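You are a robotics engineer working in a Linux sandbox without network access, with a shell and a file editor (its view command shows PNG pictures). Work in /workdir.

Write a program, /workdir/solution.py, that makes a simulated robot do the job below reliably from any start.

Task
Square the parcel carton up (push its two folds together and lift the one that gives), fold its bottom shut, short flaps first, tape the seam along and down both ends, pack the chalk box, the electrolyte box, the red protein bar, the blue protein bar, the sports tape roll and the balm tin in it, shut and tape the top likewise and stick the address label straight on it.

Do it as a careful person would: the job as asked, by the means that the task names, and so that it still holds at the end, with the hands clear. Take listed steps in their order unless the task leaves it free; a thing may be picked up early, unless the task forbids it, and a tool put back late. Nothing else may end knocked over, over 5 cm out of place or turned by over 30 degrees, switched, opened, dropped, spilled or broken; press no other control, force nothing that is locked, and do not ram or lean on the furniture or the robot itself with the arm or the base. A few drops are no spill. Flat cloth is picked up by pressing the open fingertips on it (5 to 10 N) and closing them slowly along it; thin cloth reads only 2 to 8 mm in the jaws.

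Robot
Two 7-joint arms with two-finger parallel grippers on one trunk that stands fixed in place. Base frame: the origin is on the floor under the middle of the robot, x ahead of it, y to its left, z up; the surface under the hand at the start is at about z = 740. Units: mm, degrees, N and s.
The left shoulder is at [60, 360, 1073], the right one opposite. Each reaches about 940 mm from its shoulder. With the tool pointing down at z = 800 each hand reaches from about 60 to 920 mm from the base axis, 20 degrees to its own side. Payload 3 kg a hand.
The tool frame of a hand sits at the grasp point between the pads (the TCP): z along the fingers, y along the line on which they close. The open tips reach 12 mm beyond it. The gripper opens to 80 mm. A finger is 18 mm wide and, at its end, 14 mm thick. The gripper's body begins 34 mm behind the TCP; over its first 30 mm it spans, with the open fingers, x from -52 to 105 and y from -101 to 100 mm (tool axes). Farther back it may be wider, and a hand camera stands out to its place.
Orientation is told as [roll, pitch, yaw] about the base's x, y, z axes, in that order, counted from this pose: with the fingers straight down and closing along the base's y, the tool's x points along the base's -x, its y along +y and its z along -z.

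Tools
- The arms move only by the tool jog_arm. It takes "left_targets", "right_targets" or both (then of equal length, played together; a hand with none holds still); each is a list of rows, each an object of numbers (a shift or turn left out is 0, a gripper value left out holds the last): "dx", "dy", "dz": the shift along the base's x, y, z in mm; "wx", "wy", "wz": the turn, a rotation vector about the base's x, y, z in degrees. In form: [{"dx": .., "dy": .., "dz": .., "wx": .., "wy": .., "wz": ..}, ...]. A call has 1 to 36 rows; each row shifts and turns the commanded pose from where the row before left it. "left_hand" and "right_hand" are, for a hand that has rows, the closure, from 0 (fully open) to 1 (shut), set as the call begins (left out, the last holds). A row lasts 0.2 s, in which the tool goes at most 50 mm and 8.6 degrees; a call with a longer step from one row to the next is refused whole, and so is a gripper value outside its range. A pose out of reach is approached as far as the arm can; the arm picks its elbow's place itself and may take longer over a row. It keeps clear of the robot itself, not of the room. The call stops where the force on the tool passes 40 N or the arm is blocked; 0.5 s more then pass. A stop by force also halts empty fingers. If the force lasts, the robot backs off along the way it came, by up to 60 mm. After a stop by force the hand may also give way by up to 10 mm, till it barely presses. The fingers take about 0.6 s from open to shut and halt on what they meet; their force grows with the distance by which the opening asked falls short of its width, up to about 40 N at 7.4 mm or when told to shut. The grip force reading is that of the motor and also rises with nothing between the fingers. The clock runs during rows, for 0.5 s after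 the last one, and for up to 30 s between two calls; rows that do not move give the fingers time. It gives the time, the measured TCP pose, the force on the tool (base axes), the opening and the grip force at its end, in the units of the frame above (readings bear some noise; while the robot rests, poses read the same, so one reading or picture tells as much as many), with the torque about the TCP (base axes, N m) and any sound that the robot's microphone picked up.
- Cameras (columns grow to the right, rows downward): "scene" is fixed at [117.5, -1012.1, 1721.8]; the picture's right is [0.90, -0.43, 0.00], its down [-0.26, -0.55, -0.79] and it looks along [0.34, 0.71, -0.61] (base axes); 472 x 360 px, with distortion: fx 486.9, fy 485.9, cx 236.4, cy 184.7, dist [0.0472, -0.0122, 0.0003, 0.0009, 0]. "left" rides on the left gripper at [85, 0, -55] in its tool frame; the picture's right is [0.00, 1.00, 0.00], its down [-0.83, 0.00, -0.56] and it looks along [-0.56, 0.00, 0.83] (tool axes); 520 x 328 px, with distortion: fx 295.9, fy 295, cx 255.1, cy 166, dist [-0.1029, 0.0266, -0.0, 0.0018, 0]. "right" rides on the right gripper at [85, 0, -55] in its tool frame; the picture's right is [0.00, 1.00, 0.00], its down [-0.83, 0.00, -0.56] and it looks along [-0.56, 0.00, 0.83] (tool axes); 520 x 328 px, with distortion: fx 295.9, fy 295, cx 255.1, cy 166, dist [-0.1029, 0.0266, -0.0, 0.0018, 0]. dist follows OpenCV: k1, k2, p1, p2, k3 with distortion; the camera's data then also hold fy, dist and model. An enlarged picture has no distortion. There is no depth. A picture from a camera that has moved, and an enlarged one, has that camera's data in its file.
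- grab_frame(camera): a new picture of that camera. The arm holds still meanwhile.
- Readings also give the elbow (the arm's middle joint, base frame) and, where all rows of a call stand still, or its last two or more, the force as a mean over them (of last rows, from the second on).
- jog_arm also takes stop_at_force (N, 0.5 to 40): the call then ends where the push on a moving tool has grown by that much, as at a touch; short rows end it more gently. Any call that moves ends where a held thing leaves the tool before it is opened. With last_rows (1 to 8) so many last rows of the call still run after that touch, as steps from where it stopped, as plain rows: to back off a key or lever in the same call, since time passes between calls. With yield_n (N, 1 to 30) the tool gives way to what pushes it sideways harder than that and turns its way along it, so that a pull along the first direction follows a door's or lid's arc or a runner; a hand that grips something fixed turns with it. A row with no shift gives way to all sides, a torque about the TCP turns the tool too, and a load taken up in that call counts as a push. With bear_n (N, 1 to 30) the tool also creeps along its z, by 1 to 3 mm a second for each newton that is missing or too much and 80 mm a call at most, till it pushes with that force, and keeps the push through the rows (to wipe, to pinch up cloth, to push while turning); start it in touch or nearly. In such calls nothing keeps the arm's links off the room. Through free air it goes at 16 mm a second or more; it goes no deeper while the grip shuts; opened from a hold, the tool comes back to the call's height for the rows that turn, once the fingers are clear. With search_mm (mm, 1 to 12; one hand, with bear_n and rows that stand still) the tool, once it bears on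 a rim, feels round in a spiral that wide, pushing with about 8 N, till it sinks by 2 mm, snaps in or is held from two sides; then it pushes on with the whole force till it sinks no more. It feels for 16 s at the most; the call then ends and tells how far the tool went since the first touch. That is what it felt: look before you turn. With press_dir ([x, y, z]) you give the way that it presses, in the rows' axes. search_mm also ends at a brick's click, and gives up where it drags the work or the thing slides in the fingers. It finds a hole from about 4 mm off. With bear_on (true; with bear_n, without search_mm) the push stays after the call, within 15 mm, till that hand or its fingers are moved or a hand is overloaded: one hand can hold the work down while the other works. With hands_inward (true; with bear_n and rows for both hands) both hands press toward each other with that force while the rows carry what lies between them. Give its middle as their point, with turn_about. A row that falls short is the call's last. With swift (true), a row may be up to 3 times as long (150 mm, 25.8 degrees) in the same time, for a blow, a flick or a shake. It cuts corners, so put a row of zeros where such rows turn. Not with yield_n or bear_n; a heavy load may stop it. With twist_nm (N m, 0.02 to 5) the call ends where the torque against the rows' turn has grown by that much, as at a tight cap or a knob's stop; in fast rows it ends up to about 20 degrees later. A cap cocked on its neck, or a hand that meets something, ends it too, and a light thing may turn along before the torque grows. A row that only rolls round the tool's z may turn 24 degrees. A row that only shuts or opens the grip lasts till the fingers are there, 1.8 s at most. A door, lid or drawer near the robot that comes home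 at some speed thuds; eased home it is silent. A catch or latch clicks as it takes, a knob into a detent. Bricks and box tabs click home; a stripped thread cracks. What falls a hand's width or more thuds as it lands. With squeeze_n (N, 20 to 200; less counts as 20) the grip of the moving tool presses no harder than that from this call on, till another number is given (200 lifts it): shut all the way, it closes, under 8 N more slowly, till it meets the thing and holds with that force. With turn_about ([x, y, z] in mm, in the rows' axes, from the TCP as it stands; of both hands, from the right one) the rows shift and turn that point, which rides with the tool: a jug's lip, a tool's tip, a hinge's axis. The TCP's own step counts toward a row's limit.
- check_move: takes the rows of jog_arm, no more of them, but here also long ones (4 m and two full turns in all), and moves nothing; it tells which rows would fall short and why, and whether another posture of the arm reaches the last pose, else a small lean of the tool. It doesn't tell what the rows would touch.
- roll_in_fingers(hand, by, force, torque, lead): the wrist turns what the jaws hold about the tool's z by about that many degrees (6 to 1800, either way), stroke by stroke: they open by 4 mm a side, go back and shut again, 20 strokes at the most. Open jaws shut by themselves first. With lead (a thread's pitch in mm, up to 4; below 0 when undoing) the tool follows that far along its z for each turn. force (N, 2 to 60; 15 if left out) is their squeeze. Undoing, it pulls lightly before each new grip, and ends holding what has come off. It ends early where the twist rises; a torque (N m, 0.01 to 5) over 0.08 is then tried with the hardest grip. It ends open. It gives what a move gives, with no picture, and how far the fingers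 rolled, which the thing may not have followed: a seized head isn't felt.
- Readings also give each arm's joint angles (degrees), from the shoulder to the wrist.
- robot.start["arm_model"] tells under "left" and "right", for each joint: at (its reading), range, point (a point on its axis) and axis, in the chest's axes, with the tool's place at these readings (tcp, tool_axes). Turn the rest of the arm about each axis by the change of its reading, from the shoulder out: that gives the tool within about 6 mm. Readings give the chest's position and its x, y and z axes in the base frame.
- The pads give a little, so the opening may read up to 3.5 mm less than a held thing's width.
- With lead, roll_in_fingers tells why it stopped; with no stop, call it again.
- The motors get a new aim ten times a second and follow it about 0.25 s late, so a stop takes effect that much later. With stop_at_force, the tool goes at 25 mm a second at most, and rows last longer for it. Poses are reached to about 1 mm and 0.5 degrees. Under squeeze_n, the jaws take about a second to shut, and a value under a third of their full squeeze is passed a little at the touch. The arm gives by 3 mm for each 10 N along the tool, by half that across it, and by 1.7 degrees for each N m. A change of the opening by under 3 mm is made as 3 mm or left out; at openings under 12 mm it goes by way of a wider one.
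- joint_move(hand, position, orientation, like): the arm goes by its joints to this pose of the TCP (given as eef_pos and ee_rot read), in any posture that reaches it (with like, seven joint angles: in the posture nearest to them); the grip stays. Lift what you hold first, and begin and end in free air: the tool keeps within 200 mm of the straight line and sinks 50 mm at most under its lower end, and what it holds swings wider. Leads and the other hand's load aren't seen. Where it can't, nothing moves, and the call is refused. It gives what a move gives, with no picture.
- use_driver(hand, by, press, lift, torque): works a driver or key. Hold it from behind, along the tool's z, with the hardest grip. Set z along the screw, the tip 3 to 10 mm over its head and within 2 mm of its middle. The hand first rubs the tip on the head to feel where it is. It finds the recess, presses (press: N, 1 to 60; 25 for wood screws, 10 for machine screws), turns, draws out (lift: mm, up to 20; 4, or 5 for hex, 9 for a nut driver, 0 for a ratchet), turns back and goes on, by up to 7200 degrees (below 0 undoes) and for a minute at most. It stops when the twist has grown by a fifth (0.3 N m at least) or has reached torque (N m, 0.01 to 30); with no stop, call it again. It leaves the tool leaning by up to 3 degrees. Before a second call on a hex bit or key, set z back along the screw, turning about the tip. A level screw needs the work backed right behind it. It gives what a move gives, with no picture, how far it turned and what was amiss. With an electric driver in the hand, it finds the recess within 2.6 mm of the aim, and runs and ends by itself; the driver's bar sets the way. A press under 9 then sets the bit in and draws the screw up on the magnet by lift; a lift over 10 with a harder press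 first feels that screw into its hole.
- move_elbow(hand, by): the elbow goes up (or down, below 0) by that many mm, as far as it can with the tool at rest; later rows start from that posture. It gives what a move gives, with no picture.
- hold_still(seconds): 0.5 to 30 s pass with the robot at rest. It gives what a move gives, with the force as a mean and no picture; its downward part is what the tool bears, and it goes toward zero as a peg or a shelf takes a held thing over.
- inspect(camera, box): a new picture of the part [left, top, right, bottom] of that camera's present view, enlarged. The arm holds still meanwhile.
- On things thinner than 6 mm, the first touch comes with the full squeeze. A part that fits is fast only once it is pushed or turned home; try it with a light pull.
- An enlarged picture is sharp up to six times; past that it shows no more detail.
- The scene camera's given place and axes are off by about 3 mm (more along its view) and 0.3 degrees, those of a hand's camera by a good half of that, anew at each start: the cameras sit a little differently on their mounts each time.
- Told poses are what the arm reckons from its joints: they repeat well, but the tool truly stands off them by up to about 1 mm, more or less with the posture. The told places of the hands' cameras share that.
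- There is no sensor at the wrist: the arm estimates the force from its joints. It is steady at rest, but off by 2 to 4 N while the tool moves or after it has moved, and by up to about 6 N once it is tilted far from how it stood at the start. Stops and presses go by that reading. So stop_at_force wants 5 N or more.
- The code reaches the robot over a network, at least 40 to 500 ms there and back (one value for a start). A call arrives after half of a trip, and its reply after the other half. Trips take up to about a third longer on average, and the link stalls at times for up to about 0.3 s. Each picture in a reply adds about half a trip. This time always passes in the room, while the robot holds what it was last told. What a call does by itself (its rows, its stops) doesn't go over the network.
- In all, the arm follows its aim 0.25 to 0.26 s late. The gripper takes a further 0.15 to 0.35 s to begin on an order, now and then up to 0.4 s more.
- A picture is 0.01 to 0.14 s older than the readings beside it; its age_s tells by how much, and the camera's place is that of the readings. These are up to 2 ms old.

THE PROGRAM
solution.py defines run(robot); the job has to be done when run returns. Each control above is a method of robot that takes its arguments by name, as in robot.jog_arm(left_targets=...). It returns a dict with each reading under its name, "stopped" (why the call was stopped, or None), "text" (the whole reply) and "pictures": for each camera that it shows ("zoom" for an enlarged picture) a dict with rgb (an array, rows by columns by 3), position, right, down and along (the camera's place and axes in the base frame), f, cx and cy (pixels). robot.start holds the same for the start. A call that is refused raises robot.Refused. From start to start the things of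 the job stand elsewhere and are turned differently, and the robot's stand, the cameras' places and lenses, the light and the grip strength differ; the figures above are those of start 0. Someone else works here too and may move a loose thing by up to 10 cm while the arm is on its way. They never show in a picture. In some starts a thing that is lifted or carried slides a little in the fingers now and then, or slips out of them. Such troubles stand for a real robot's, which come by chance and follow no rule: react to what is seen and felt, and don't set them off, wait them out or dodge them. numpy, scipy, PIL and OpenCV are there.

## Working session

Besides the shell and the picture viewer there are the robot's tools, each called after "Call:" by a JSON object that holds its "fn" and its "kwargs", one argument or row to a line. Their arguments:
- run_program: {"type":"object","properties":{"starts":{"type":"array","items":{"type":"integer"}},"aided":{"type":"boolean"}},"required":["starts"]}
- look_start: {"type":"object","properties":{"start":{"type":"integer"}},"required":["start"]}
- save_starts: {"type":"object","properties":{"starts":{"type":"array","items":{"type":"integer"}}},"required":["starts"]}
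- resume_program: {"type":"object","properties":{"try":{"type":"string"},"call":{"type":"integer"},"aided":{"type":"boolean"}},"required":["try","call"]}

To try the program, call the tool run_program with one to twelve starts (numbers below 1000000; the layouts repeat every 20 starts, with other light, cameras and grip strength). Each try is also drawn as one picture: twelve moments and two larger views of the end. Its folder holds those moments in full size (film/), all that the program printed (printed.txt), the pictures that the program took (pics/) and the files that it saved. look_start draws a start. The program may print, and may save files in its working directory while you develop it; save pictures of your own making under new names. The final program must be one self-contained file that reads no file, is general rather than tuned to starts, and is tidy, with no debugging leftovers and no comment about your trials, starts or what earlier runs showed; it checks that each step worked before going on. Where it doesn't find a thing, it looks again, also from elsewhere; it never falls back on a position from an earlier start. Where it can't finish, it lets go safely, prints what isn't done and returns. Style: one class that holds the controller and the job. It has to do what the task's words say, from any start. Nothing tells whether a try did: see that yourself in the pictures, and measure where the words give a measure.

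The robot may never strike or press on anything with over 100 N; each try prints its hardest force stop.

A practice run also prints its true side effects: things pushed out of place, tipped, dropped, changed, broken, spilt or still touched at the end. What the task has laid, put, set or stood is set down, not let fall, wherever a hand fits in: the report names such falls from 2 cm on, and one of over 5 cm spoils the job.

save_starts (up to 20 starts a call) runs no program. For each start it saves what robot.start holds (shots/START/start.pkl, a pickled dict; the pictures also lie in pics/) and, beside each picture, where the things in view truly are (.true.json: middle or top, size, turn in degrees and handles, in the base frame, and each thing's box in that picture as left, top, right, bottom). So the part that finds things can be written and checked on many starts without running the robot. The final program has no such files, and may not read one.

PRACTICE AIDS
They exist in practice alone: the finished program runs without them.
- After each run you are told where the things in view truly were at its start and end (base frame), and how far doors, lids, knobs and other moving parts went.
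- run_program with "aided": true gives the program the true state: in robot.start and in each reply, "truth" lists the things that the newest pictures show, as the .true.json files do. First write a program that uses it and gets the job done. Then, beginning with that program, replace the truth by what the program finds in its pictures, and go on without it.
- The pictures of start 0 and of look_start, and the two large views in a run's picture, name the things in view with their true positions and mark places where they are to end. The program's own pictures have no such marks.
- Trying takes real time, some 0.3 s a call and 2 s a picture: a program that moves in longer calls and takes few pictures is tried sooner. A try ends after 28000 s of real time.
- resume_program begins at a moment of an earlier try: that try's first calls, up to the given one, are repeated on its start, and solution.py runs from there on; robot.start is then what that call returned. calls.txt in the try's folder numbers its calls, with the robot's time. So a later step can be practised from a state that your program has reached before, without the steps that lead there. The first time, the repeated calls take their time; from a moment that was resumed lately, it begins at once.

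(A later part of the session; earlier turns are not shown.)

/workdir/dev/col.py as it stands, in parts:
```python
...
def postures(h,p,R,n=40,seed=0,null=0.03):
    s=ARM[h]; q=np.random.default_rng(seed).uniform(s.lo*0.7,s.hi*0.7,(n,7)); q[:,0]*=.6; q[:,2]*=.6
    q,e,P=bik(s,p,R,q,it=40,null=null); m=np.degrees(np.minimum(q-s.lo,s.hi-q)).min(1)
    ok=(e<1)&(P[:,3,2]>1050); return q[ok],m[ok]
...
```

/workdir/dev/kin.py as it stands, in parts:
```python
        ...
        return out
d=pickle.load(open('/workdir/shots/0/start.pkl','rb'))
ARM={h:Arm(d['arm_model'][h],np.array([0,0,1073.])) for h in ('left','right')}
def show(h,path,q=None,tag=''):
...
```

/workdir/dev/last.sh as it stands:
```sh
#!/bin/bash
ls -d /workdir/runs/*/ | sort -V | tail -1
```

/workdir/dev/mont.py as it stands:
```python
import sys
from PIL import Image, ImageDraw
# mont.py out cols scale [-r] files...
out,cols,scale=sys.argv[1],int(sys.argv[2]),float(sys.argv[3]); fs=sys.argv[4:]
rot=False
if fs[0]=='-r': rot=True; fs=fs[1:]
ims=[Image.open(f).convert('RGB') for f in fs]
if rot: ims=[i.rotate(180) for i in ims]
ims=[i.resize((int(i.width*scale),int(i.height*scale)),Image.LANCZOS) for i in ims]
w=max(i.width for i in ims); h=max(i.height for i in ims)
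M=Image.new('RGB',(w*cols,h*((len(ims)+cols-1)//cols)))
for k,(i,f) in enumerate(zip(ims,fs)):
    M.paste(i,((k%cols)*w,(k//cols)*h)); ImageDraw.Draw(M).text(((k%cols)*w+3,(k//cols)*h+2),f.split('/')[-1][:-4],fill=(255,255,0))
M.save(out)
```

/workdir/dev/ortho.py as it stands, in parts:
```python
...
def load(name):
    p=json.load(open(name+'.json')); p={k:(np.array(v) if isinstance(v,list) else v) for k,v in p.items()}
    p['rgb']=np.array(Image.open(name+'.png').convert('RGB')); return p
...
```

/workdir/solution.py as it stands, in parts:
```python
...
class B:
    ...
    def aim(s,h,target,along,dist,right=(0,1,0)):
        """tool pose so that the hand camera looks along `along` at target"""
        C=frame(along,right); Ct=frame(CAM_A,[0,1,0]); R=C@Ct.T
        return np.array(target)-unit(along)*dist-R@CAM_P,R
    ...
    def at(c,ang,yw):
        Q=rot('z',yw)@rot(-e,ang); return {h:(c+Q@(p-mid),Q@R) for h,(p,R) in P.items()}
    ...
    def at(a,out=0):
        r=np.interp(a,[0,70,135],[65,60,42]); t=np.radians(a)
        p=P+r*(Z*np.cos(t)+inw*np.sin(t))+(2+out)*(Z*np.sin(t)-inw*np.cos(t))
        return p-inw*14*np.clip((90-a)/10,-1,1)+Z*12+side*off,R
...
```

```bash
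mkdir -p /workdir/src && cd /workdir && cat > src/a_head.py <<'EOF'
"""Erects, packs, tapes and labels a parcel carton with two arms."""
import cv2
import numpy as np
from scipy.optimize import least_squares
from scipy.spatial.transform import Rotation

HANDS = ("left", "right")
X, Y, Z = np.eye(3)
DOWN = np.diag([-1.0, 1.0, -1.0])   # tool axes at roll = pitch = yaw = 0
TABLE = 740.0


class Trouble(Exception):
    """A step did not work."""


def vec(*a):
    return np.array(a, float)


def unit(v):
    return np.asarray(v, float) / np.linalg.norm(v)


def sin(deg):
    return np.sin(np.radians(deg))


def cos(deg):
    return np.cos(np.radians(deg))


def level(deg):
    """The horizontal direction with this heading."""
    return vec(cos(deg), sin(deg), 0)


def heading(v):
    return float(np.degrees(np.arctan2(v[1], v[0])))


def wrap(deg, period=360):
    return (deg + period / 2) % period - period / 2


def rot(axis, deg):
    return Rotation.from_rotvec(unit(axis) * deg, degrees=True).as_matrix()


def frame(z, y):
    """Axes with this z, and y as near to the given one as may be."""
    z = unit(z)
    y = unit(y - z * (y @ z))
    return np.column_stack([np.cross(y, z), y, z])


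def lean(toward, deg, camera_behind=True):
    """Fingers down, tips leaning toward a direction, jaws closing level; the camera ahead or behind."""
    y = np.cross(Z, toward)
    return frame(toward * sin(deg) - Z * cos(deg), y if camera_behind else -y)


def between(a, b, step, turn):
    """How many steps lead from pose a to pose b."""
    angle = np.degrees(Rotation.from_matrix(b[1] @ a[1].T).magnitude())
    return max(1, int(np.ceil(np.linalg.norm(b[0] - a[0]) / step)), int(np.ceil(angle / turn)))


def blend(a, b, n):
    """n poses that lead evenly from a to b."""
    turn = Rotation.from_matrix(b[1] @ a[1].T).as_rotvec()
    return [(a[0] + (b[0] - a[0]) * k, Rotation.from_rotvec(turn * k).as_matrix() @ a[1])
            for k in np.arange(1, n + 1) / n]


def shifted(pose, by):
    return pose[0] + by, pose[1]

EOF
cat > src/b_arm.py <<'EOF'

class Arm:
    """Kinematics of one arm, for many postures at once; used to choose grasps and postures."""

    def __init__(self, model, chest):
        self.at = np.radians(model["at"])
        self.low, self.high = np.radians(model["range"]).T
        self.points = np.array(model["point"]) + chest
        self.axes = np.array([unit(a) for a in model["axis"]])
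        self.tcp = np.array(model["tcp"]) + chest
        self.tool = Rotation.from_matrix(np.array(model["tool_axes"]).T).as_matrix()

    def forward(self, q):
        R, shift = np.tile(np.eye(3), (len(q), 1, 1)), np.zeros((len(q), 3))
        points, axes = [], []
        for k in range(7):
            points.append(R @ self.points[k] + shift)
            axes.append(R @ self.axes[k])
            turn = Rotation.from_rotvec(np.outer(q[:, k] - self.at[k], self.axes[k])).as_matrix()
            shift = shift + np.einsum("nij,nj->ni", R, self.points[k] - turn @ self.points[k])
            R = R @ turn
        return R @ self.tcp + shift, R @ self.tool, np.stack(points, 1), np.stack(axes, 1)

    def solve(self, pose, q, rounds):
        """Postures near q for the pose, and their room to the joint limits in degrees."""
        for k in range(rounds + 1):
            tcp, R, points, axes = self.forward(q)
            miss = np.hstack([(pose[0] - tcp) / 300,
                              Rotation.from_matrix(pose[1] @ R.transpose(0, 2, 1)).as_rotvec()])
            if k == rounds:
                break
            J = np.concatenate([np.cross(axes, tcp[:, None] - points) / 300, axes], 2).transpose(0, 2, 1)
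            inverse = J.transpose(0, 2, 1) @ np.linalg.inv(J @ J.transpose(0, 2, 1) + 1e-3 * np.eye(6))
            dq = (inverse @ miss[..., None])[..., 0]
            if k < rounds - 3:
                away = np.exp((self.low - q) / 0.3) - np.exp((q - self.high) / 0.3)
                dq += 0.1 * ((np.eye(7) - inverse @ J) @ away[..., None])[..., 0]
            dq *= np.minimum(1, 0.4 / np.maximum(1e-9, abs(dq).max(1)))[:, None]
            q = np.clip(q + dq, self.low, self.high)
        room = np.degrees(np.minimum(q - self.low, self.high - q)).min(1)
        room -= np.maximum(0, 300 * np.linalg.norm(miss, axis=1) - 2)
        elbow_up = points[:, 3, 2] - points[:, 0, 2]
        return q, np.minimum(room, elbow_up / 2)

    def plan(self, path, near):
        """The room that the best posture leaves along a path, and that posture at its first pose."""
        seeds = np.random.default_rng(0).uniform(0.6 * self.low, 0.6 * self.high, (24, 7))
        seeds[:, :3] = seeds[:, :3] * 0.6 + vec(0, 0.5, 0)
        first, room = self.solve(path[0], np.vstack([near, seeds]), 30)
        q = first
        for a, b in zip(path, path[1:]):
            for pose in blend(a, b, between(a, b, 80, 20)):
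                q, now = self.solve(pose, q, 6)
                room = np.minimum(room, now)
        best = np.argmax(np.minimum(room, 35) - 2 * abs(first - near)[:, :5].sum(1) - 20 * (first[:, 1] < -0.8))
        return room[best], np.degrees(first[best])

EOF
cat > src/d_job.py <<'EOF'

class Packer:
    """Drives the robot through the job."""

    def __init__(self, robot):
        self.robot = robot
        self.last = robot.start
        chest = np.array(self.last["chest position"], float)
        self.arms = {h: Arm(self.last["arm_model"][h], chest) for h in HANDS}
        self.aim = {h: self.pose(h) for h in HANDS}

    # ---- moving ----

    def pose(self, hand):
        turn = Rotation.from_euler("xyz", self.last[hand + "_ee_rot"], degrees=True)
        return np.array(self.last[hand + "_eef_pos"], float), turn.as_matrix() @ DOWN

    def force(self, hand):
        return np.array(self.last[hand + "_wrist_force"], float)

    def opening(self, hand):
        return float(self.last[hand + "_opening"])

    def joints(self, hand):
        return np.radians(self.last[hand + "_joint angles"])

    def move(self, step=45, turn=8, jaws=None, may_stop=False, **options):
        """Takes the hands through lists of poses together; jaws gives openings in mm. Tells if it was stopped."""
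        ways = {h: options.pop(h) for h in HANDS if h in options}
        ways = {h: way if isinstance(way, list) else [way] for h, way in ways.items()}
        paths = {h: [self.aim[h]] for h in ways}
        for k in range(max(map(len, ways.values()))):
            goals = {h: way[min(k, len(way) - 1)] for h, way in ways.items()}
            n = max(between(paths[h][-1], goals[h], step, turn) for h in ways)
            for h in ways:
                paths[h] += blend(paths[h][-1], goals[h], n)
        for h, opening in (jaws or {}).items():
            options[h + "_hand"] = float(np.clip(1 - opening / 80, 0, 1))
        for k in range(0, len(next(iter(paths.values()))) - 1, 36):
            for h, path in paths.items():
                options[h + "_targets"] = [self.row(a, b) for a, b in zip(path[k:k + 36], path[k + 1:k + 37])]
            self.last = self.robot.jog_arm(**options)
            short = [line for line in self.last["text"].splitlines() if "out of reach" in line or "would meet" in line]
            why = self.last["stopped"] or "".join(short)
            if why:
                self.aim.update({h: self.pose(h) for h in ways})
                if may_stop:
                    return why
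                raise Trouble(why)
        self.aim.update({h: path[-1] for h, path in paths.items()})
        return None

    @staticmethod
    def row(a, b):
        turn = Rotation.from_matrix(b[1] @ a[1].T).as_rotvec(degrees=True)
        return dict(zip(("dx", "dy", "dz", "wx", "wy", "wz"), map(float, np.r_[b[0] - a[0], turn])))

    def nudge(self, hand, by, **options):
        return self.move(**{hand: shifted(self.aim[hand], by)}, **options)

    def set_jaws(self, hand, opening, **options):
        """Opens or shuts the jaws, waits for them and gives their opening."""
        self.move(**{hand: [self.aim[hand]] * 4}, jaws={hand: opening}, **options)
        return self.opening(hand)

    def swing(self, hand, path, like=None):
        """Goes through free air to the first pose of a path, in a posture that suits the whole path."""
        if like is None:
            like = self.arms[hand].plan(path, self.joints(hand))[1]
        angles = Rotation.from_matrix(path[0][1] @ DOWN).as_euler("xyz", degrees=True)
        try:
            self.last = self.robot.joint_move(hand=hand, position=path[0][0].tolist(), orientation=angles.tolist(),
                                              like=[float(a) for a in like])
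        except self.robot.Refused as refusal:
            raise Trouble(str(refusal))
        self.aim[hand] = self.pose(hand)
        if self.last["stopped"]:
            raise Trouble(self.last["stopped"])

    def park(self, hand):
        side = 1 if hand == "left" else -1
        self.swing(hand, [(vec(430, 400 * side, 1130), DOWN)], like=[-6, -5, 0, 125, 0, 55, -6])

    # ---- erecting the carton ----

    def square(self, fold, e, offset):
        """Pushes the folds together, lifts the right one and bends the tube past square so that it stays open.

        fold is the middle of the left fold, e points to the right one, which is met offset mm from its middle.
        """
        n = np.cross(Z, e)

        def slide(angle):
            return 102 * (1 - cos(angle))

        def left(angle, press):
            tilt, clear = np.interp(angle, [15, 75], [0, 48]), np.interp(angle, [12, 30], [1.2, 4])
            under = max(0, clear + 18 * sin(tilt) - 5) * cos(angle) / sin(angle)
            along = slide(angle) + under - 12 * sin(tilt) - 9 * cos(tilt) + press
            return (fold + e * along + n * offset / 3 + Z * (clear + 12 * cos(tilt) + 9 * sin(tilt)),
                    lean(e, tilt, False))

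        def right(angle, press):
            edge = fold + e * (slide(angle) + 240 + 170 * cos(angle)) + n * offset + Z * (170 * sin(angle) + 1.5)
            return edge + e * (9 - press) + Z * 8, lean(-e, 0, False)

        beside = left(2, -7), right(2, -7)
        inside = shifted(beside[0], e * 22 + Z * 13), shifted(beside[1], -e * 22 + Z * 17)
        self.move(left=shifted(inside[0], Z * 170), right=shifted(inside[1], Z * 170), jaws=dict(left=64, right=6))
        self.move(left=shifted(inside[0], Z * 20), right=shifted(inside[1], Z * 20))
        self.move(left=[inside[0], shifted(inside[0], -e * 22), beside[0]],
                  right=[inside[1], shifted(inside[1], e * 22), beside[1]], step=4)
        self.move(left=left(2, 12), right=right(2, 12), step=3)
        angles = np.r_[3, 4, 5, 6, 8, 10, 12, np.linspace(15, 75, 20)]
        presses = np.interp(angles, [6, 12, 25, 45], [12, 5, 2.5, 1.5])
        self.move(left=[left(*x) for x in zip(angles, presses)], right=[right(*x) for x in zip(angles, presses)])
        self.trace("th75")
        low, high = self.aim["left"], self.aim["right"]
        touch = vec(9, 0, 8)
        rises = np.r_[np.linspace(0, 56, 15)[1:], np.linspace(56, 0, 15)[1:]]
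        tilts = [lean(-e, max(0, rise - 20), False) for rise in rises]
        self.move(left=[shifted(low, 240 * (e * (1 - cos(rise)) + Z * sin(rise))) for rise in rises],
                  right=[(high[0] + (high[1] - R) @ touch, R) for R in tilts])
        self.move(left=shifted(low, -e * 30), right=shifted(high, e * 55), step=5)
        self.move(left=[shifted(low, -e * 40 + Z * 60), (low[0] - e * 70 + Z * 300, lean(e, 0, False))],
                  right=[shifted(high, e * 60 + Z * 40), shifted(high, e * 70 + Z * 170)])
        return fold + e * slide(75)

    def stand_up(self, middle, e, slant, half, goal, seam):
        """Pinches a short flap of the lying carton and turns it up, so that the carton stands at goal.

        middle is the centre of the walls, e runs along them to the right, slant is the short walls' slope and
        half how far the carton reaches beyond its middle, away from the robot.
        """
        n, up = np.cross(Z, e), e * cos(slant) + Z * sin(slant)
        z = n * cos(18) - up * sin(18)
        tool = frame(z, np.cross(z, up))
        swivel = wrap(seam - heading(-e))

        def path(wall):
            grip = middle + e * 121.5 * wall - n * 112
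            poses = [(grip - z * 75 + Z * 170, tool), (grip - z * 75, tool), (grip, tool)]
            for k in np.linspace(0, 1, 13):
                Q = rot(Z, swivel * k * k) @ rot(-e, 90 * k)
                height = 5 + half * sin(90 * k) + (middle[2] - TABLE) * cos(90 * k)
                centre = (middle + (goal - middle) * k) * vec(1, 1, 0) + Z * (TABLE + height)
                poses.append((centre + Q @ (grip - middle), Q @ tool))
            return poses

        ways = [(h, path(wall)) for h, wall in (("left", 1), ("left", -1), ("right", -1))]
        hand, way = max(ways, key=lambda w: self.arms[w[0]].plan(w[1], self.joints(w[0]))[0])
        self.trace(hand)
        self.set_jaws(hand, 60)
        self.swing(hand, way)
        self.move(**{hand: way[1]})
        self.move(**{hand: way[2]}, step=20)
        self.set_jaws(hand, 0)
        self.trace("pinched")
        self.move(**{hand: way[3:]}, step=20, turn=5)
        self.trace("turned")
        self.nudge(hand, -Z * 5, step=3)
        self.set_jaws(hand, 40)
        self.nudge(hand, Z * 110, step=25)
        self.park(hand)
        self.trace("stands")

EOF
cat > dev/dbg.py <<'EOF'

import json, time
from PIL import Image
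def log(*a):
    print(*a, file=open('log.txt', 'a'))
def _keep(self, pic, name):
    Image.fromarray(pic['rgb']).save(f'{name}.png')
    json.dump({k: (v.tolist() if isinstance(v, np.ndarray) else v) for k, v in pic.items() if k != 'rgb'}, open(f'{name}.json', 'w'))
def _state(self, cam='scene', name=None):
    rep = self.robot.grab_frame(camera=cam)
    if name: _keep(self, rep['pictures'][cam], name)
    self.T = {t['name']: t for t in rep.get('truth', [])}
    return self.T
def _trace(self, tag, cam='scene'):
    self.k = getattr(self, 'k', 0) + 1
    snd = [l for l in self.last['text'].split('\n') if 'heard' in l]
    T = _state(self, cam, f't{self.k:02d}_{tag}')
    c = T.get('parcel carton', {})
    ang = {''.join(w[0] for w in n.split()[2:]) if not n.startswith('parcel carton b') else 'k' + ''.join(w[0] for w in n.split()[3:]): t['now'] for n, t in T.items() if 'now' in t}
    f = lambda h: str(np.round(self.force(h)).astype(int).tolist()).replace(' ', '') + ' o%.0f' % self.opening(h) + ' m%.0f' % np.degrees(np.minimum(self.joints(h) - self.arms[h].low, self.arms[h].high - self.joints(h))).min()
    log(tag, 't%.0f' % self.last['clock'], [int(x) for x in c.get('centre', [])], c.get('yaw'), c.get('tilt'), ' '.join(f'{k}={v:.0f}' for k, v in sorted(ang.items()) if abs(v) > 0.5), 'L', f('left'), 'R', f('right'), *snd)
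Packer.trace = _trace; Packer.state = _state; Packer.keep = _keep
_init = Packer.__init__
def _init2(self, robot):
    if 'arm_model' not in robot.start: robot.start['arm_model'] = ARM_MODEL
    _init(self, robot)
Packer.__init__ = _init2
def truth0(robot):
    return {t['name']: t for t in robot.start['truth']}
EOF
python3 - <<'EOF'
import pickle
d=pickle.load(open('/workdir/shots/0/start.pkl','rb'))
import numpy as np
m={h:{k:np.array(v).tolist() for k,v in d['arm_model'][h].items()} for h in ('left','right')}
open('/workdir/dev/dbg.py','a').write('ARM_MODEL = '+repr(m)+'\n')
EOF
cat > dev/e1.py <<'EOF'
def run(robot):
    b=Packer(robot); c=truth0(robot)['parcel carton']; e=level(c['yaw']); n=np.cross(Z,e); f=vec(*c['centre'][:2],TABLE)+85*e
    try:
        A=b.square(f-205*e,e,-30); b.trace('squared')
        b.park('left'); b.park('right'); b.trace('parked')
        th=68; mid=A+120*e+85*(e*cos(th)+Z*sin(th))+Z*2
        b.stand_up(mid,e,th,136,vec(np.clip(f[0],450,590),np.clip(f[1]+10,-100,20),TABLE),127)
    except Trouble as t: log('TROUBLE',t); b.trace('x')
EOF
cat > dev/mk.sh <<'EOF'
#!/bin/bash
cd /workdir; cat src/[a-y]_*.py dev/dbg.py ${1:-dev/e1.py} > solution.py; python3 -c "import ast;ast.parse(open('solution.py').read())"
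EOF
chmod +x dev/mk.sh; dev/mk.sh
```

```text
(no output)
```

Call:
{"fn": "run_program", "kwargs": {
  "starts": [2,6],
  "aided": true
}}

```text
start 2: the program ran to its end; ended at 61 s after 27 calls; force stops 0; side effects: none; picture: runs/044_start2/film.png
truly, at the start (base frame, mm): parcel carton middle [638.0, 65.0, 742.0], turned -90.0 degrees; chalk box middle [781.0, 230.0, 757.0], turned -137.0 degrees; parcel carton inside top [593.0, 65.0, 828.0], turned -90.0 degrees; electrolyte box middle [664.0, 394.0, 753.0], turned -116.0 degrees; red protein bar middle [500.0, 233.0, 749.0], turned -135.0 degrees; blue protein bar middle [462.0, 345.0, 749.0], turned 85.0 degrees; sports tape roll middle [777.0, 352.0, 752.0], turned -139.0 degrees; balm tin middle [608.0, 276.0, 751.0], turned 174.0 degrees; address label middle [713.0, -465.0, 815.0], turned -90.0 degrees; red tape gun middle [637.0, -306.0, 769.0], turned 2.0 degrees; parcel carton back wall middle [638.0, -105.0, 752.0], turned to 178.0 degrees (shut 90.0, open 0.0); parcel carton back top flap middle [732.0, -105.0, 752.0], turned to 0.0 degrees (shut 90.0, open 0.0); parcel carton back bottom flap middle [544.0, -105.0, 752.0], turned to 0.0 degrees (shut 90.0, open 0.0); label feeder middle [739.0, -465.0, 777.0], turned -90.0 degrees; parcel carton front top flap middle [732.0, 65.0, 742.0], turned to 0.0 degrees (shut 90.0, open 0.0); parcel carton front bottom flap middle [544.0, 65.0, 742.0], turned to 0.0 degrees (shut 90.0, open 0.0)
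truly, at the end (base frame, mm): parcel carton middle [517.0, -24.0, 876.0], turned -47.0 degrees; chalk box middle [781.0, 230.0, 757.0], turned -137.0 degrees; parcel carton inside top [580.0, 35.0, 921.0], turned -47.0 degrees; electrolyte box middle [664.0, 394.0, 753.0], turned -116.0 degrees; red protein bar middle [500.0, 233.0, 749.0], turned -135.0 degrees; blue protein bar middle [462.0, 345.0, 749.0], turned 85.0 degrees; sports tape roll middle [777.0, 352.0, 752.0], turned -139.0 degrees; balm tin middle [608.0, 276.0, 751.0], turned 174.0 degrees; address label middle [713.0, -465.0, 815.0], turned -90.0 degrees; parcel carton left bottom flap middle [518.0, 90.0, 966.0], turned to -0.3 degrees (shut 90.0, open 0.0); parcel carton left wall middle [518.0, 90.0, 876.0], turned to 62.4 degrees (shut 90.0, open 0.0); parcel carton front bottom flap middle [517.0, -23.0, 970.0], turned to 0.9 degrees (shut 90.0, open 0.0); parcel carton right bottom flap middle [682.0, -90.0, 966.0], turned to 0.0 degrees (shut 90.0, open 0.0); red tape gun middle [637.0, -306.0, 769.0], turned 2.0 degrees
truly, parts that move: parcel carton back wall turns from 90 (shut) to 0 (open) degrees: 178 at the start, 99.7 to 178 on the way, 117.6 at the end; parcel carton back top flap turns from 90 (shut) to 0 (open) degrees: 0 at the start, 0 to 0 on the way, 0 at the end; parcel carton back bottom flap turns from 90 (shut) to 0 (open) degrees: 0 at the start, 0 to 0 on the way, 0 at the end; parcel carton front top flap turns from 90 (shut) to 0 (open) degrees: 0 at the start, 0 to 3.2 on the way, 1.4 at the end; parcel carton front bottom flap turns from 90 (shut) to 0 (open) degrees: 0 at the start, 0 to 0.9 on the way, 0.9 at the end; parcel carton left wall turns from 90 (shut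) to 0 (open) degrees: 2 at the start, 2 to 80.3 on the way, 62.4 at the end; parcel carton left bottom flap turns from 90 (shut) to 0 (open) degrees: 0 at the start, -0.7 to 3 on the way, -0.3 at the end; parcel carton left top flap turns from 90 (shut) to 0 (open) degrees: 0 at the start, 0 to 0 on the way, 0 at the end

start 6: the program ran to its end; ended at 16 s after 6 calls; force stops 1, the hardest at 40 N; side effects: starter right is still touched; starter left is still touched; picture: runs/044_start6/film.png
truly, at the start (base frame, mm): parcel carton middle [438.0, 65.0, 742.0], turned -90.0 degrees; chalk box middle [661.0, 186.0, 757.0], turned 110.0 degrees; parcel carton inside top [393.0, 65.0, 828.0], turned -90.0 degrees; electrolyte box middle [588.0, 417.0, 753.0], turned 66.0 degrees; red protein bar middle [304.0, 367.0, 749.0], turned 71.0 degrees; blue protein bar middle [439.0, 227.0, 749.0], turned 19.0 degrees; sports tape roll middle [598.0, 275.0, 752.0], turned 23.0 degrees; balm tin middle [440.0, 392.0, 751.0], turned -114.0 degrees; address label middle [513.0, -465.0, 815.0], turned -90.0 degrees; parcel carton left wall middle [438.0, 100.0, 749.0], turned to 2.0 degrees (shut 90.0, open 0.0); parcel carton back wall middle [438.0, -105.0, 752.0], turned to 178.0 degrees (shut 90.0, open 0.0); parcel carton left bottom flap middle [348.0, 100.0, 749.0], turned to 0.0 degrees (shut 90.0, open 0.0); parcel carton back bottom flap middle [344.0, -105.0, 752.0], turned to 0.0 degrees (shut 90.0, open 0.0); parcel carton left top flap middle [528.0, 100.0, 749.0], turned to 0.0 degrees (shut 90.0, open 0.0); parcel carton right wall middle [438.0, -140.0, 745.0], turned to 2.0 degrees (shut 90.0, open 0.0); parcel carton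 right bottom flap middle [348.0, -140.0, 745.0], turned to -0.0 degrees (shut 90.0, open 0.0)
truly, at the end (base frame, mm): parcel carton middle [438.0, 28.0, 749.0], turned -90.0 degrees; chalk box middle [661.0, 186.0, 757.0], turned 110.0 degrees; electrolyte box middle [588.0, 417.0, 753.0], turned 66.0 degrees; red protein bar middle [304.0, 367.0, 749.0], turned 71.0 degrees; blue protein bar middle [439.0, 227.0, 749.0], turned 19.0 degrees; sports tape roll middle [598.0, 275.0, 752.0], turned 23.0 degrees; balm tin middle [440.0, 392.0, 751.0], turned -114.0 degrees; address label middle [513.0, -465.0, 815.0], turned -90.0 degrees; parcel carton left wall middle [440.0, 95.0, 818.0], turned to 50.7 degrees (shut 90.0, open 0.0); parcel carton right wall middle [438.0, -148.0, 814.0], turned to 50.7 degrees (shut 90.0, open 0.0); parcel carton right bottom flap middle [348.0, -147.0, 816.0], turned to -0.0 degrees (shut 90.0, open 0.0); parcel carton left bottom flap middle [350.0, 96.0, 820.0], turned to 0.0 degrees (shut 90.0, open 0.0); parcel carton back wall middle [439.0, -81.0, 884.0], turned to 129.3 degrees (shut 90.0, open 0.0); parcel carton left top flap middle [530.0, 94.0, 817.0], turned to 0.0 degrees (shut 90.0, open 0.0); parcel carton back bottom flap middle [346.0, -80.0, 885.0], turned to 0.0 degrees (shut 90.0, open 0.0); parcel carton right top flap middle [528.0, -149.0, 813.0], turned to -0.0 degrees (shut 90.0, open 0.0)
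truly, parts that move: parcel carton left wall turns from 90 (shut) to 0 (open) degrees: 2 at the start, 2 to 50.7 on the way, 50.7 at the end; parcel carton back wall turns from 90 (shut) to 0 (open) degrees: 178 at the start, 129.3 to 178 on the way, 129.3 at the end; parcel carton left bottom flap turns from 90 (shut) to 0 (open) degrees: 0 at the start, 0 to 0 on the way, 0 at the end; parcel carton back bottom flap turns from 90 (shut) to 0 (open) degrees: 0 at the start, 0 to 0 on the way, 0 at the end; parcel carton left top flap turns from 90 (shut) to 0 (open) degrees: 0 at the start, 0 to 0 on the way, 0 at the end; parcel carton right wall turns from 90 (shut) to 0 (open) degrees: 2 at the start, 2 to 50.7 on the way, 50.7 at the end; parcel carton right bottom flap turns from 90 (shut) to 0 (open) degrees: -0 at the start, -0 to -0 on the way, -0 at the end; parcel carton right top flap turns from 90 (shut) to 0 (open) degrees: -0 at the start, -0 to -0 on the way, -0 at the end
```

```bash
cd /workdir; for D in $(ls -d runs/*/ | sort -V | tail -2); do echo $D; cat $D/log.txt; done
```

```text
runs/044_start2/
th75 t16 [636, -15, 750] -91.0 3 kw=100 lw=80 L [-2,1,-1] o64 m44 R [0,-3,-1] o7 m12
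squared t28 [638, -8, 742] -90.0 0 kw=121 lw=59 L [0,0,0] o64 m9 R [0,0,0] o7 m18
parked t35 [638, -8, 742] -90.0 0 kw=121 L [1,-1,1] o64 m32 R [0,1,1] o7 m32
right t35 [638, -8, 742] -90.0 0 kw=121 L [1,-1,1] o64 m32 R [0,1,1] o7 m32
pinched t46 [636, -10, 743] -93.0 1 fbf=1 kw=113 lbf=3 lw=67 L [0,-1,-1] o64 m32 R [0,0,3] o4 m34
turned t52 [515, -26, 876] -47.0 88 fbf=1 ftf=1 kw=118 lbf=-1 lw=62 L [0,-1,-2] o64 m32 R [0,-1,-1] o4 m61
stands t61 [517, -24, 876] -47.0 90 fbf=1 lw=62 L [0,1,0] o64 m32 R [2,0,-2] o40 m32
runs/044_start6/
TROUBLE stopped in row 20 (right hand): the force on the tool passed its limit at 40 N (the readings are from after the stop); the commanded pose is now the measured one
x t16 [437, 27, 749] -91.0 1 kw=129 lw=51 rw=51 L [0,2,-1] o64 m23 R [1,0,0] o7 m3
```

```bash
cd /workdir && ls runs/044_start6 runs/044_start6/film; python3 dev/mont.py /tmp/m.png 3 1.1 runs/044_start6/t01_x.png $(ls runs/044_start6/film/* | tail -5)
```

```text
runs/044_start6:
calls.txt
film
film.png
log.txt
pics
printed.txt
solution.py
t01_x.json
t01_x.png

runs/044_start6/film:
00_0s.png
01_0s.png
02_9s.png
03_9s.png
04_9s.png
05_16s.png
06_16s.png
07_16s.png
08_16s.png
09_16s.png
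10_16s.png
11_16s.png
```

View /tmp/m.png

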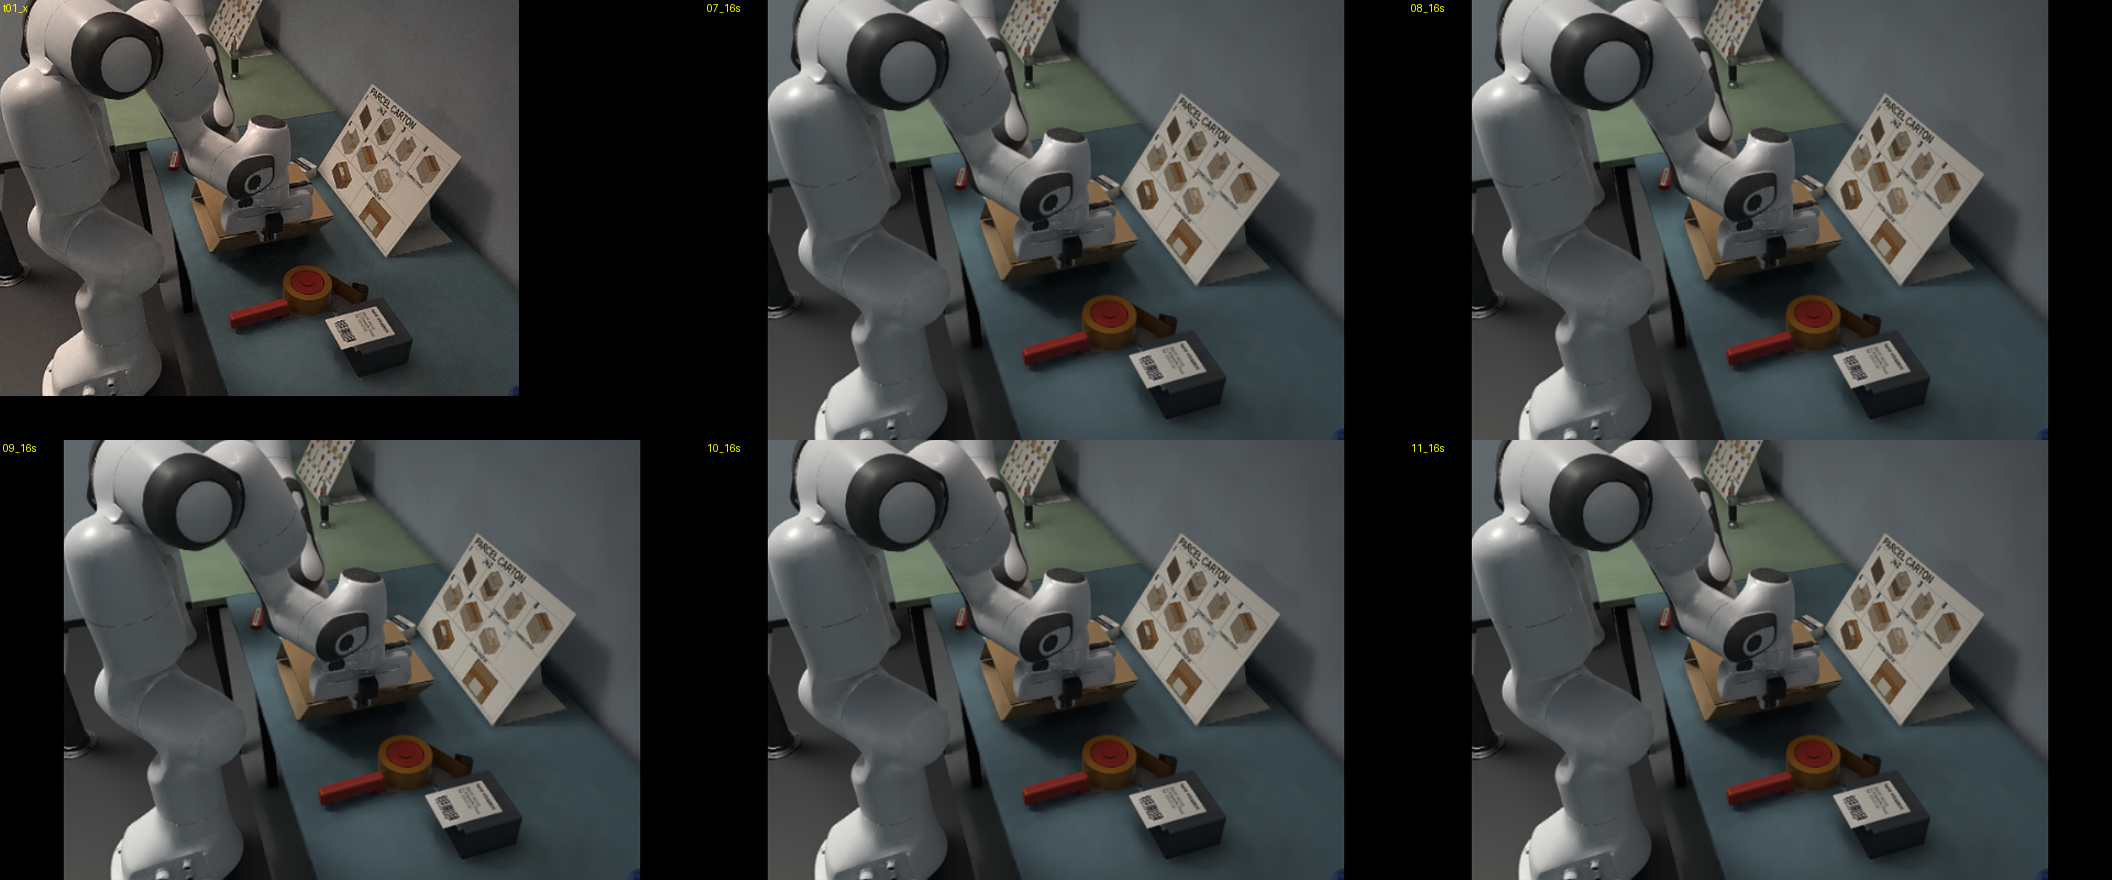

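```bash
cd /workdir && python3 - <<'EOF'
p='src/d_job.py'; s=open(p).read()
a=s.index("        def slide(angle):"); b=s.index("        beside = left(2, -7)")
s=s[:a]+'''        def slide(angle):
            return 180 * (1 - cos(angle))

        def left(angle, press):
            tilt, clear = np.interp(angle, [42, 60, 75], [0, 12, 29]), np.interp(angle, [12, 30], [1.2, 4])
            under = max(0, clear + 18 * sin(tilt) - 5) * cos(angle) / sin(angle)
            along = slide(angle) + under - 12 * sin(tilt) - 9 * cos(tilt) + press
            return fold + e * along + n * offset / 3 + Z * (clear + 12 * cos(tilt) + 9 * sin(tilt)), lean(e, tilt)

        def right(angle, press):
            edge = fold + e * (slide(angle) + 240 + 170 * cos(angle)) + n * offset + Z * (170 * sin(angle) + 1.5)
            return edge + e * (9 - press) + Z * 8, lean(-e, 0)

'''+s[b:]
s=s.replace("touch = vec(9, 0, 8)","touch = vec(-9, 0, 8)").replace("lean(-e, max(0, rise - 20), False)","lean(-e, max(0, rise - 10))").replace("Z * 300, lean(e, 0, False))","Z * 300, lean(e, 0))")
s=s.replace('''        self.move(left=shifted(low, -e * 30), right''','''        self.trace("back")
        self.move(left=shifted(low, -e * 20 + Z * 8), right''').replace("shifted(low, -e * 40 + Z * 60)","shifted(low, -e * 30 + Z * 70)")
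open(p,'w').write(s)
EOF
python3 - <<'EOF'
s=open('/workdir/dev/e1.py').read().replace('th=68','th=63')
open('/workdir/dev/e1.py','w').write(s)
EOF
dev/mk.sh
```

```text
(no output)
```

Call:
{"fn": "run_program", "kwargs": {
  "starts": [6],
  "aided": true
}}

```text
start 6: the program ran to its end; ended at 39 s after 18 calls; force stops 0; side effects: none; picture: runs/045_start6/film.png
truly, at the start (base frame, mm): parcel carton middle [438.0, 65.0, 742.0], turned -90.0 degrees; chalk box middle [661.0, 186.0, 757.0], turned 110.0 degrees; parcel carton inside top [393.0, 65.0, 828.0], turned -90.0 degrees; electrolyte box middle [588.0, 417.0, 753.0], turned 66.0 degrees; red protein bar middle [304.0, 367.0, 749.0], turned 71.0 degrees; blue protein bar middle [439.0, 227.0, 749.0], turned 19.0 degrees; sports tape roll middle [598.0, 275.0, 752.0], turned 23.0 degrees; balm tin middle [440.0, 392.0, 751.0], turned -114.0 degrees; address label middle [513.0, -465.0, 815.0], turned -90.0 degrees; parcel carton left wall middle [438.0, 100.0, 749.0], turned to 2.0 degrees (shut 90.0, open 0.0); parcel carton back wall middle [438.0, -105.0, 752.0], turned to 178.0 degrees (shut 90.0, open 0.0); parcel carton left bottom flap middle [348.0, 100.0, 749.0], turned to 0.0 degrees (shut 90.0, open 0.0); parcel carton back bottom flap middle [344.0, -105.0, 752.0], turned to 0.0 degrees (shut 90.0, open 0.0); parcel carton left top flap middle [528.0, 100.0, 749.0], turned to 0.0 degrees (shut 90.0, open 0.0); parcel carton right wall middle [438.0, -140.0, 745.0], turned to 2.0 degrees (shut 90.0, open 0.0); parcel carton right bottom flap middle [348.0, -140.0, 745.0], turned to -0.0 degrees (shut 90.0, open 0.0)
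truly, at the end (base frame, mm): parcel carton middle [439.0, -74.0, 742.0], turned -90.0 degrees; chalk box middle [661.0, 186.0, 757.0], turned 110.0 degrees; electrolyte box middle [588.0, 417.0, 753.0], turned 66.0 degrees; red protein bar middle [304.0, 367.0, 749.0], turned 71.0 degrees; blue protein bar middle [439.0, 227.0, 749.0], turned 19.0 degrees; sports tape roll middle [598.0, 275.0, 752.0], turned 23.0 degrees; balm tin middle [440.0, 392.0, 751.0], turned -114.0 degrees; address label middle [513.0, -465.0, 815.0], turned -90.0 degrees; parcel carton back wall middle [439.0, -158.0, 893.0], turned to 119.5 degrees (shut 90.0, open 0.0); parcel carton back bottom flap middle [345.0, -158.0, 893.0], turned to 0.0 degrees (shut 90.0, open 0.0); parcel carton right wall middle [439.0, -238.0, 817.0], turned to 60.5 degrees (shut 90.0, open 0.0); parcel carton back top flap middle [533.0, -158.0, 893.0], turned to 0.0 degrees (shut 90.0, open 0.0); parcel carton right bottom flap middle [349.0, -238.0, 817.0], turned to -0.0 degrees (shut 90.0, open 0.0); parcel carton right top flap middle [529.0, -237.0, 817.0], turned to -0.0 degrees (shut 90.0, open 0.0); red tape gun middle [437.0, -309.0, 769.0], turned 2.0 degrees; label feeder middle [539.0, -465.0, 777.0], turned -90.0 degrees
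truly, parts that move: parcel carton left wall turns from 90 (shut) to 0 (open) degrees: 2 at the start, 2 to 79.9 on the way, 60.5 at the end; parcel carton back wall turns from 90 (shut) to 0 (open) degrees: 178 at the start, 100.1 to 178 on the way, 119.5 at the end; parcel carton left bottom flap turns from 90 (shut) to 0 (open) degrees: 0 at the start, 0 to 0 on the way, 0 at the end; parcel carton back bottom flap turns from 90 (shut) to 0 (open) degrees: 0 at the start, 0 to 0 on the way, 0 at the end; parcel carton left top flap turns from 90 (shut) to 0 (open) degrees: 0 at the start, 0 to 0 on the way, 0 at the end; parcel carton right wall turns from 90 (shut) to 0 (open) degrees: 2 at the start, 2 to 79.9 on the way, 60.5 at the end; parcel carton right bottom flap turns from 90 (shut) to 0 (open) degrees: -0 at the start, -0 to -0 on the way, -0 at the end; parcel carton back top flap turns from 90 (shut) to 0 (open) degrees: 0 at the start, 0 to 0 on the way, 0 at the end
```

```bash
cd /workdir && cat $(dev/last.sh)/log.txt
```

```text
th75 t16 [438, -72, 747] -91.0 2 kw=100 lw=80 rw=80 L [-2,1,-1] o64 m24 R [1,-3,0] o7 m13
back t23 [439, -74, 742] -90.0 0 kw=102 lw=78 rw=78 L [-1,-1,-1] o64 m25 R [0,-1,1] o7 m13
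squared t29 [439, -74, 742] -90.0 0 kw=120 lw=60 rw=60 L [0,-2,0] o64 m29 R [1,0,0] o7 m23
parked t37 [439, -74, 742] -90.0 0 kw=120 rw=60 L [-1,0,-1] o64 m32 R [2,2,-1] o7 m32
left t37 [439, -74, 742] -90.0 0 kw=120 rw=60 L [-1,0,-1] o64 m32 R [2,2,-1] o7 m32
TROUBLE it found no way there; nothing moved
x t39 [439, -74, 742] -90.0 0 kw=120 rw=60 L [-1,0,-1] o60 m32 R [1,4,-1] o7 m32
```

```bash
cd /workdir && cat runs/045_start6/calls.txt | head -12 && cat > dev/e1.py <<'EOF'
def run(robot):
    b=Packer(robot); e=level(-90)
    b.trace('start')
    low,high=b.aim['left'],b.aim['right']
    low=shifted(low,e*0.5); high=shifted(high,-e*1)
    touch=vec(-9,0,8)
    def go(rs):
        tilts=[lean(-e,max(0,r-10)) for r in rs]
        b.move(left=[shifted(low,240*(e*(1-cos(r))+Z*sin(r))) for r in rs],right=[(high[0]+(high[1]-R)@touch,R) for R in tilts])
    go(np.linspace(0,56,15)[1:]); b.trace('t56')
    go([58,60]); b.trace('t60')
    go([62,64]); b.trace('t64')
    b.last=robot.hold_still(seconds=25); b.trace('held')
    go(np.linspace(64,0,15)[1:]); b.trace('back')
    b.move(left=shifted(low,-e*20+Z*8),right=shifted(high,e*55),step=5); b.trace('off')
    b.last=robot.hold_still(seconds=25); b.trace('later')
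EOF
dev/mk.sh
```

```text
1 3.0 s jog_arm
2 4.5 s jog_arm
3 8.3 s jog_arm
4 10.4 s jog_arm
5 16.4 s jog_arm
6 16.6 s grab_frame
7 23.0 s jog_arm
8 23.2 s grab_frame
9 26.4 s jog_arm
10 28.8 s jog_arm
11 29.0 s grab_frame
12 34.2 s joint_move
```

Call:
{"fn": "resume_program", "kwargs": {
  "try": "045_start6",
  "call": 6,
  "aided": true
}}

```text
start 6: the program crashed; ended at 51 s after 10 calls; force stops 1, the hardest at 40 N; side effects: starter is still touched; starter right is still touched; starter left is still touched; picture: runs/046_start6/film.png
truly, at the start (base frame, mm): parcel carton middle [438.0, 65.0, 742.0], turned -90.0 degrees; chalk box middle [661.0, 186.0, 757.0], turned 110.0 degrees; parcel carton inside top [393.0, 65.0, 828.0], turned -90.0 degrees; electrolyte box middle [588.0, 417.0, 753.0], turned 66.0 degrees; red protein bar middle [304.0, 367.0, 749.0], turned 71.0 degrees; blue protein bar middle [439.0, 227.0, 749.0], turned 19.0 degrees; sports tape roll middle [598.0, 275.0, 752.0], turned 23.0 degrees; balm tin middle [440.0, 392.0, 751.0], turned -114.0 degrees; address label middle [513.0, -465.0, 815.0], turned -90.0 degrees; parcel carton left wall middle [438.0, 100.0, 749.0], turned to 2.0 degrees (shut 90.0, open 0.0); parcel carton back wall middle [438.0, -105.0, 752.0], turned to 178.0 degrees (shut 90.0, open 0.0); parcel carton left bottom flap middle [348.0, 100.0, 749.0], turned to 0.0 degrees (shut 90.0, open 0.0); parcel carton back bottom flap middle [344.0, -105.0, 752.0], turned to 0.0 degrees (shut 90.0, open 0.0); parcel carton left top flap middle [528.0, 100.0, 749.0], turned to 0.0 degrees (shut 90.0, open 0.0); parcel carton right wall middle [438.0, -140.0, 745.0], turned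 to 2.0 degrees (shut 90.0, open 0.0); parcel carton right bottom flap middle [348.0, -140.0, 745.0], turned to -0.0 degrees (shut 90.0, open 0.0)
truly, at the end (base frame, mm): parcel carton middle [438.0, -117.0, 849.0], turned -92.0 degrees; chalk box middle [661.0, 186.0, 757.0], turned 110.0 degrees; parcel carton inside top [394.0, -195.0, 888.0], turned -92.0 degrees; electrolyte box middle [588.0, 417.0, 753.0], turned 66.0 degrees; red protein bar middle [304.0, 367.0, 749.0], turned 71.0 degrees; blue protein bar middle [439.0, 227.0, 749.0], turned 19.0 degrees; sports tape roll middle [598.0, 275.0, 752.0], turned 23.0 degrees; balm tin middle [440.0, 392.0, 751.0], turned -114.0 degrees; address label middle [513.0, -465.0, 815.0], turned -90.0 degrees; parcel carton left wall middle [440.0, -92.0, 1039.0], turned to 134.8 degrees (shut 90.0, open 0.0); parcel carton right wall middle [438.0, -201.0, 822.0], turned to 134.8 degrees (shut 90.0, open 0.0); parcel carton right bottom flap middle [348.0, -200.0, 823.0], turned to -0.0 degrees (shut 90.0, open 0.0); parcel carton left bottom flap middle [351.0, -92.0, 1040.0], turned to 0.0 degrees (shut 90.0, open 0.0); parcel carton back wall middle [440.0, -176.0, 1011.0], turned to 45.2 degrees (shut 90.0, open 0.0); parcel carton left top flap middle [530.0, -93.0, 1038.0], turned to 0.0 degrees (shut 90.0, open 0.0); parcel carton back bottom flap middle [346.0, -175.0, 1012.0], turned to 0.0 degrees (shut 90.0, open 0.0)
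truly, parts that move: parcel carton left wall turns from 90 (shut) to 0 (open) degrees: 2 at the start, 2 to 135 on the way, 134.8 at the end; parcel carton back wall turns from 90 (shut) to 0 (open) degrees: 178 at the start, 45 to 178 on the way, 45.2 at the end; parcel carton left bottom flap turns from 90 (shut) to 0 (open) degrees: 0 at the start, 0 to 0 on the way, 0 at the end; parcel carton back bottom flap turns from 90 (shut) to 0 (open) degrees: 0 at the start, 0 to 0 on the way, 0 at the end; parcel carton left top flap turns from 90 (shut) to 0 (open) degrees: 0 at the start, 0 to 0 on the way, 0 at the end; parcel carton right wall turns from 90 (shut) to 0 (open) degrees: 2 at the start, 2 to 135 on the way, 134.8 at the end; parcel carton right bottom flap turns from 90 (shut) to 0 (open) degrees: -0 at the start, -0 to -0 on the way, -0 at the end
Traceback (most recent call last):
  File "solution.py", line 345, in run
    go(np.linspace(64,0,15)[1:]); b.trace('back')
    ~~^^^^^^^^^^^^^^^^^^^^^^^^^^
  File "solution.py", line 340, in go
    b.move(left=[shifted(low,240*(e*(1-cos(r))+Z*sin(r))) for r in rs],right=[(high[0]+(high[1]-R)@touch,R) for R in tilts])
    ~~~~~~^^^^^^^^^^^^^^^^^^^^^^^^^^^^^^^^^^^^^^^^^^^^^^^^^^^^^^^^^^^^^^^^^^^^^^^^^^^^^^^^^^^^^^^^^^^^^^^^^^^^^^^^^^^^^^^^^^
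  File "solution.py", line 184, in move
    raise Trouble(why)
<run_path>.Trouble: stopped in row 3 (left hand): the force on the tool passed its limit at 40 N (the readings are from after the stop); the commanded pose is now the measured one
```

```bash
cd /workdir && cat $(dev/last.sh)/log.txt
```

```text
start t17 [438, -72, 747] -91.0 2 kw=100 lw=80 rw=80 L [-2,1,-2] o64 m24 R [1,-2,0] o7 m13
t56 t21 [437, -116, 846] -92.0 61 kw=46 lw=134 rw=134 L [-2,1,-1] o64 m34 R [0,-4,1] o7 m12
t60 t22 [439, -119, 851] -91.0 65 kw=45 lw=135 rw=135 L [-2,10,2] o64 m36 R [1,-11,-3] o7 m13
t64 t23 [441, -121, 857] -92.0 70 kw=45 lw=135 rw=135 L [-1,22,7] o64 m38 R [-1,-23,-10] o7 m14
held t49 [441, -121, 857] -92.0 70 kw=45 lw=135 rw=135 L [-1,22,7] o64 m38 R [-1,-24,-10] o7 m14
```

```bash
cd /workdir && python3 - <<'EOF'
s=open('dev/e1.py').read()
s=s.replace("    go([58,60]); b.trace('t60')\n    go([62,64]); b.trace('t64')\n","").replace("np.linspace(64,0,15)","np.linspace(56,0,15)")
open('dev/e1.py','w').write(s)
EOF
dev/mk.sh
```

```text
(no output)
```

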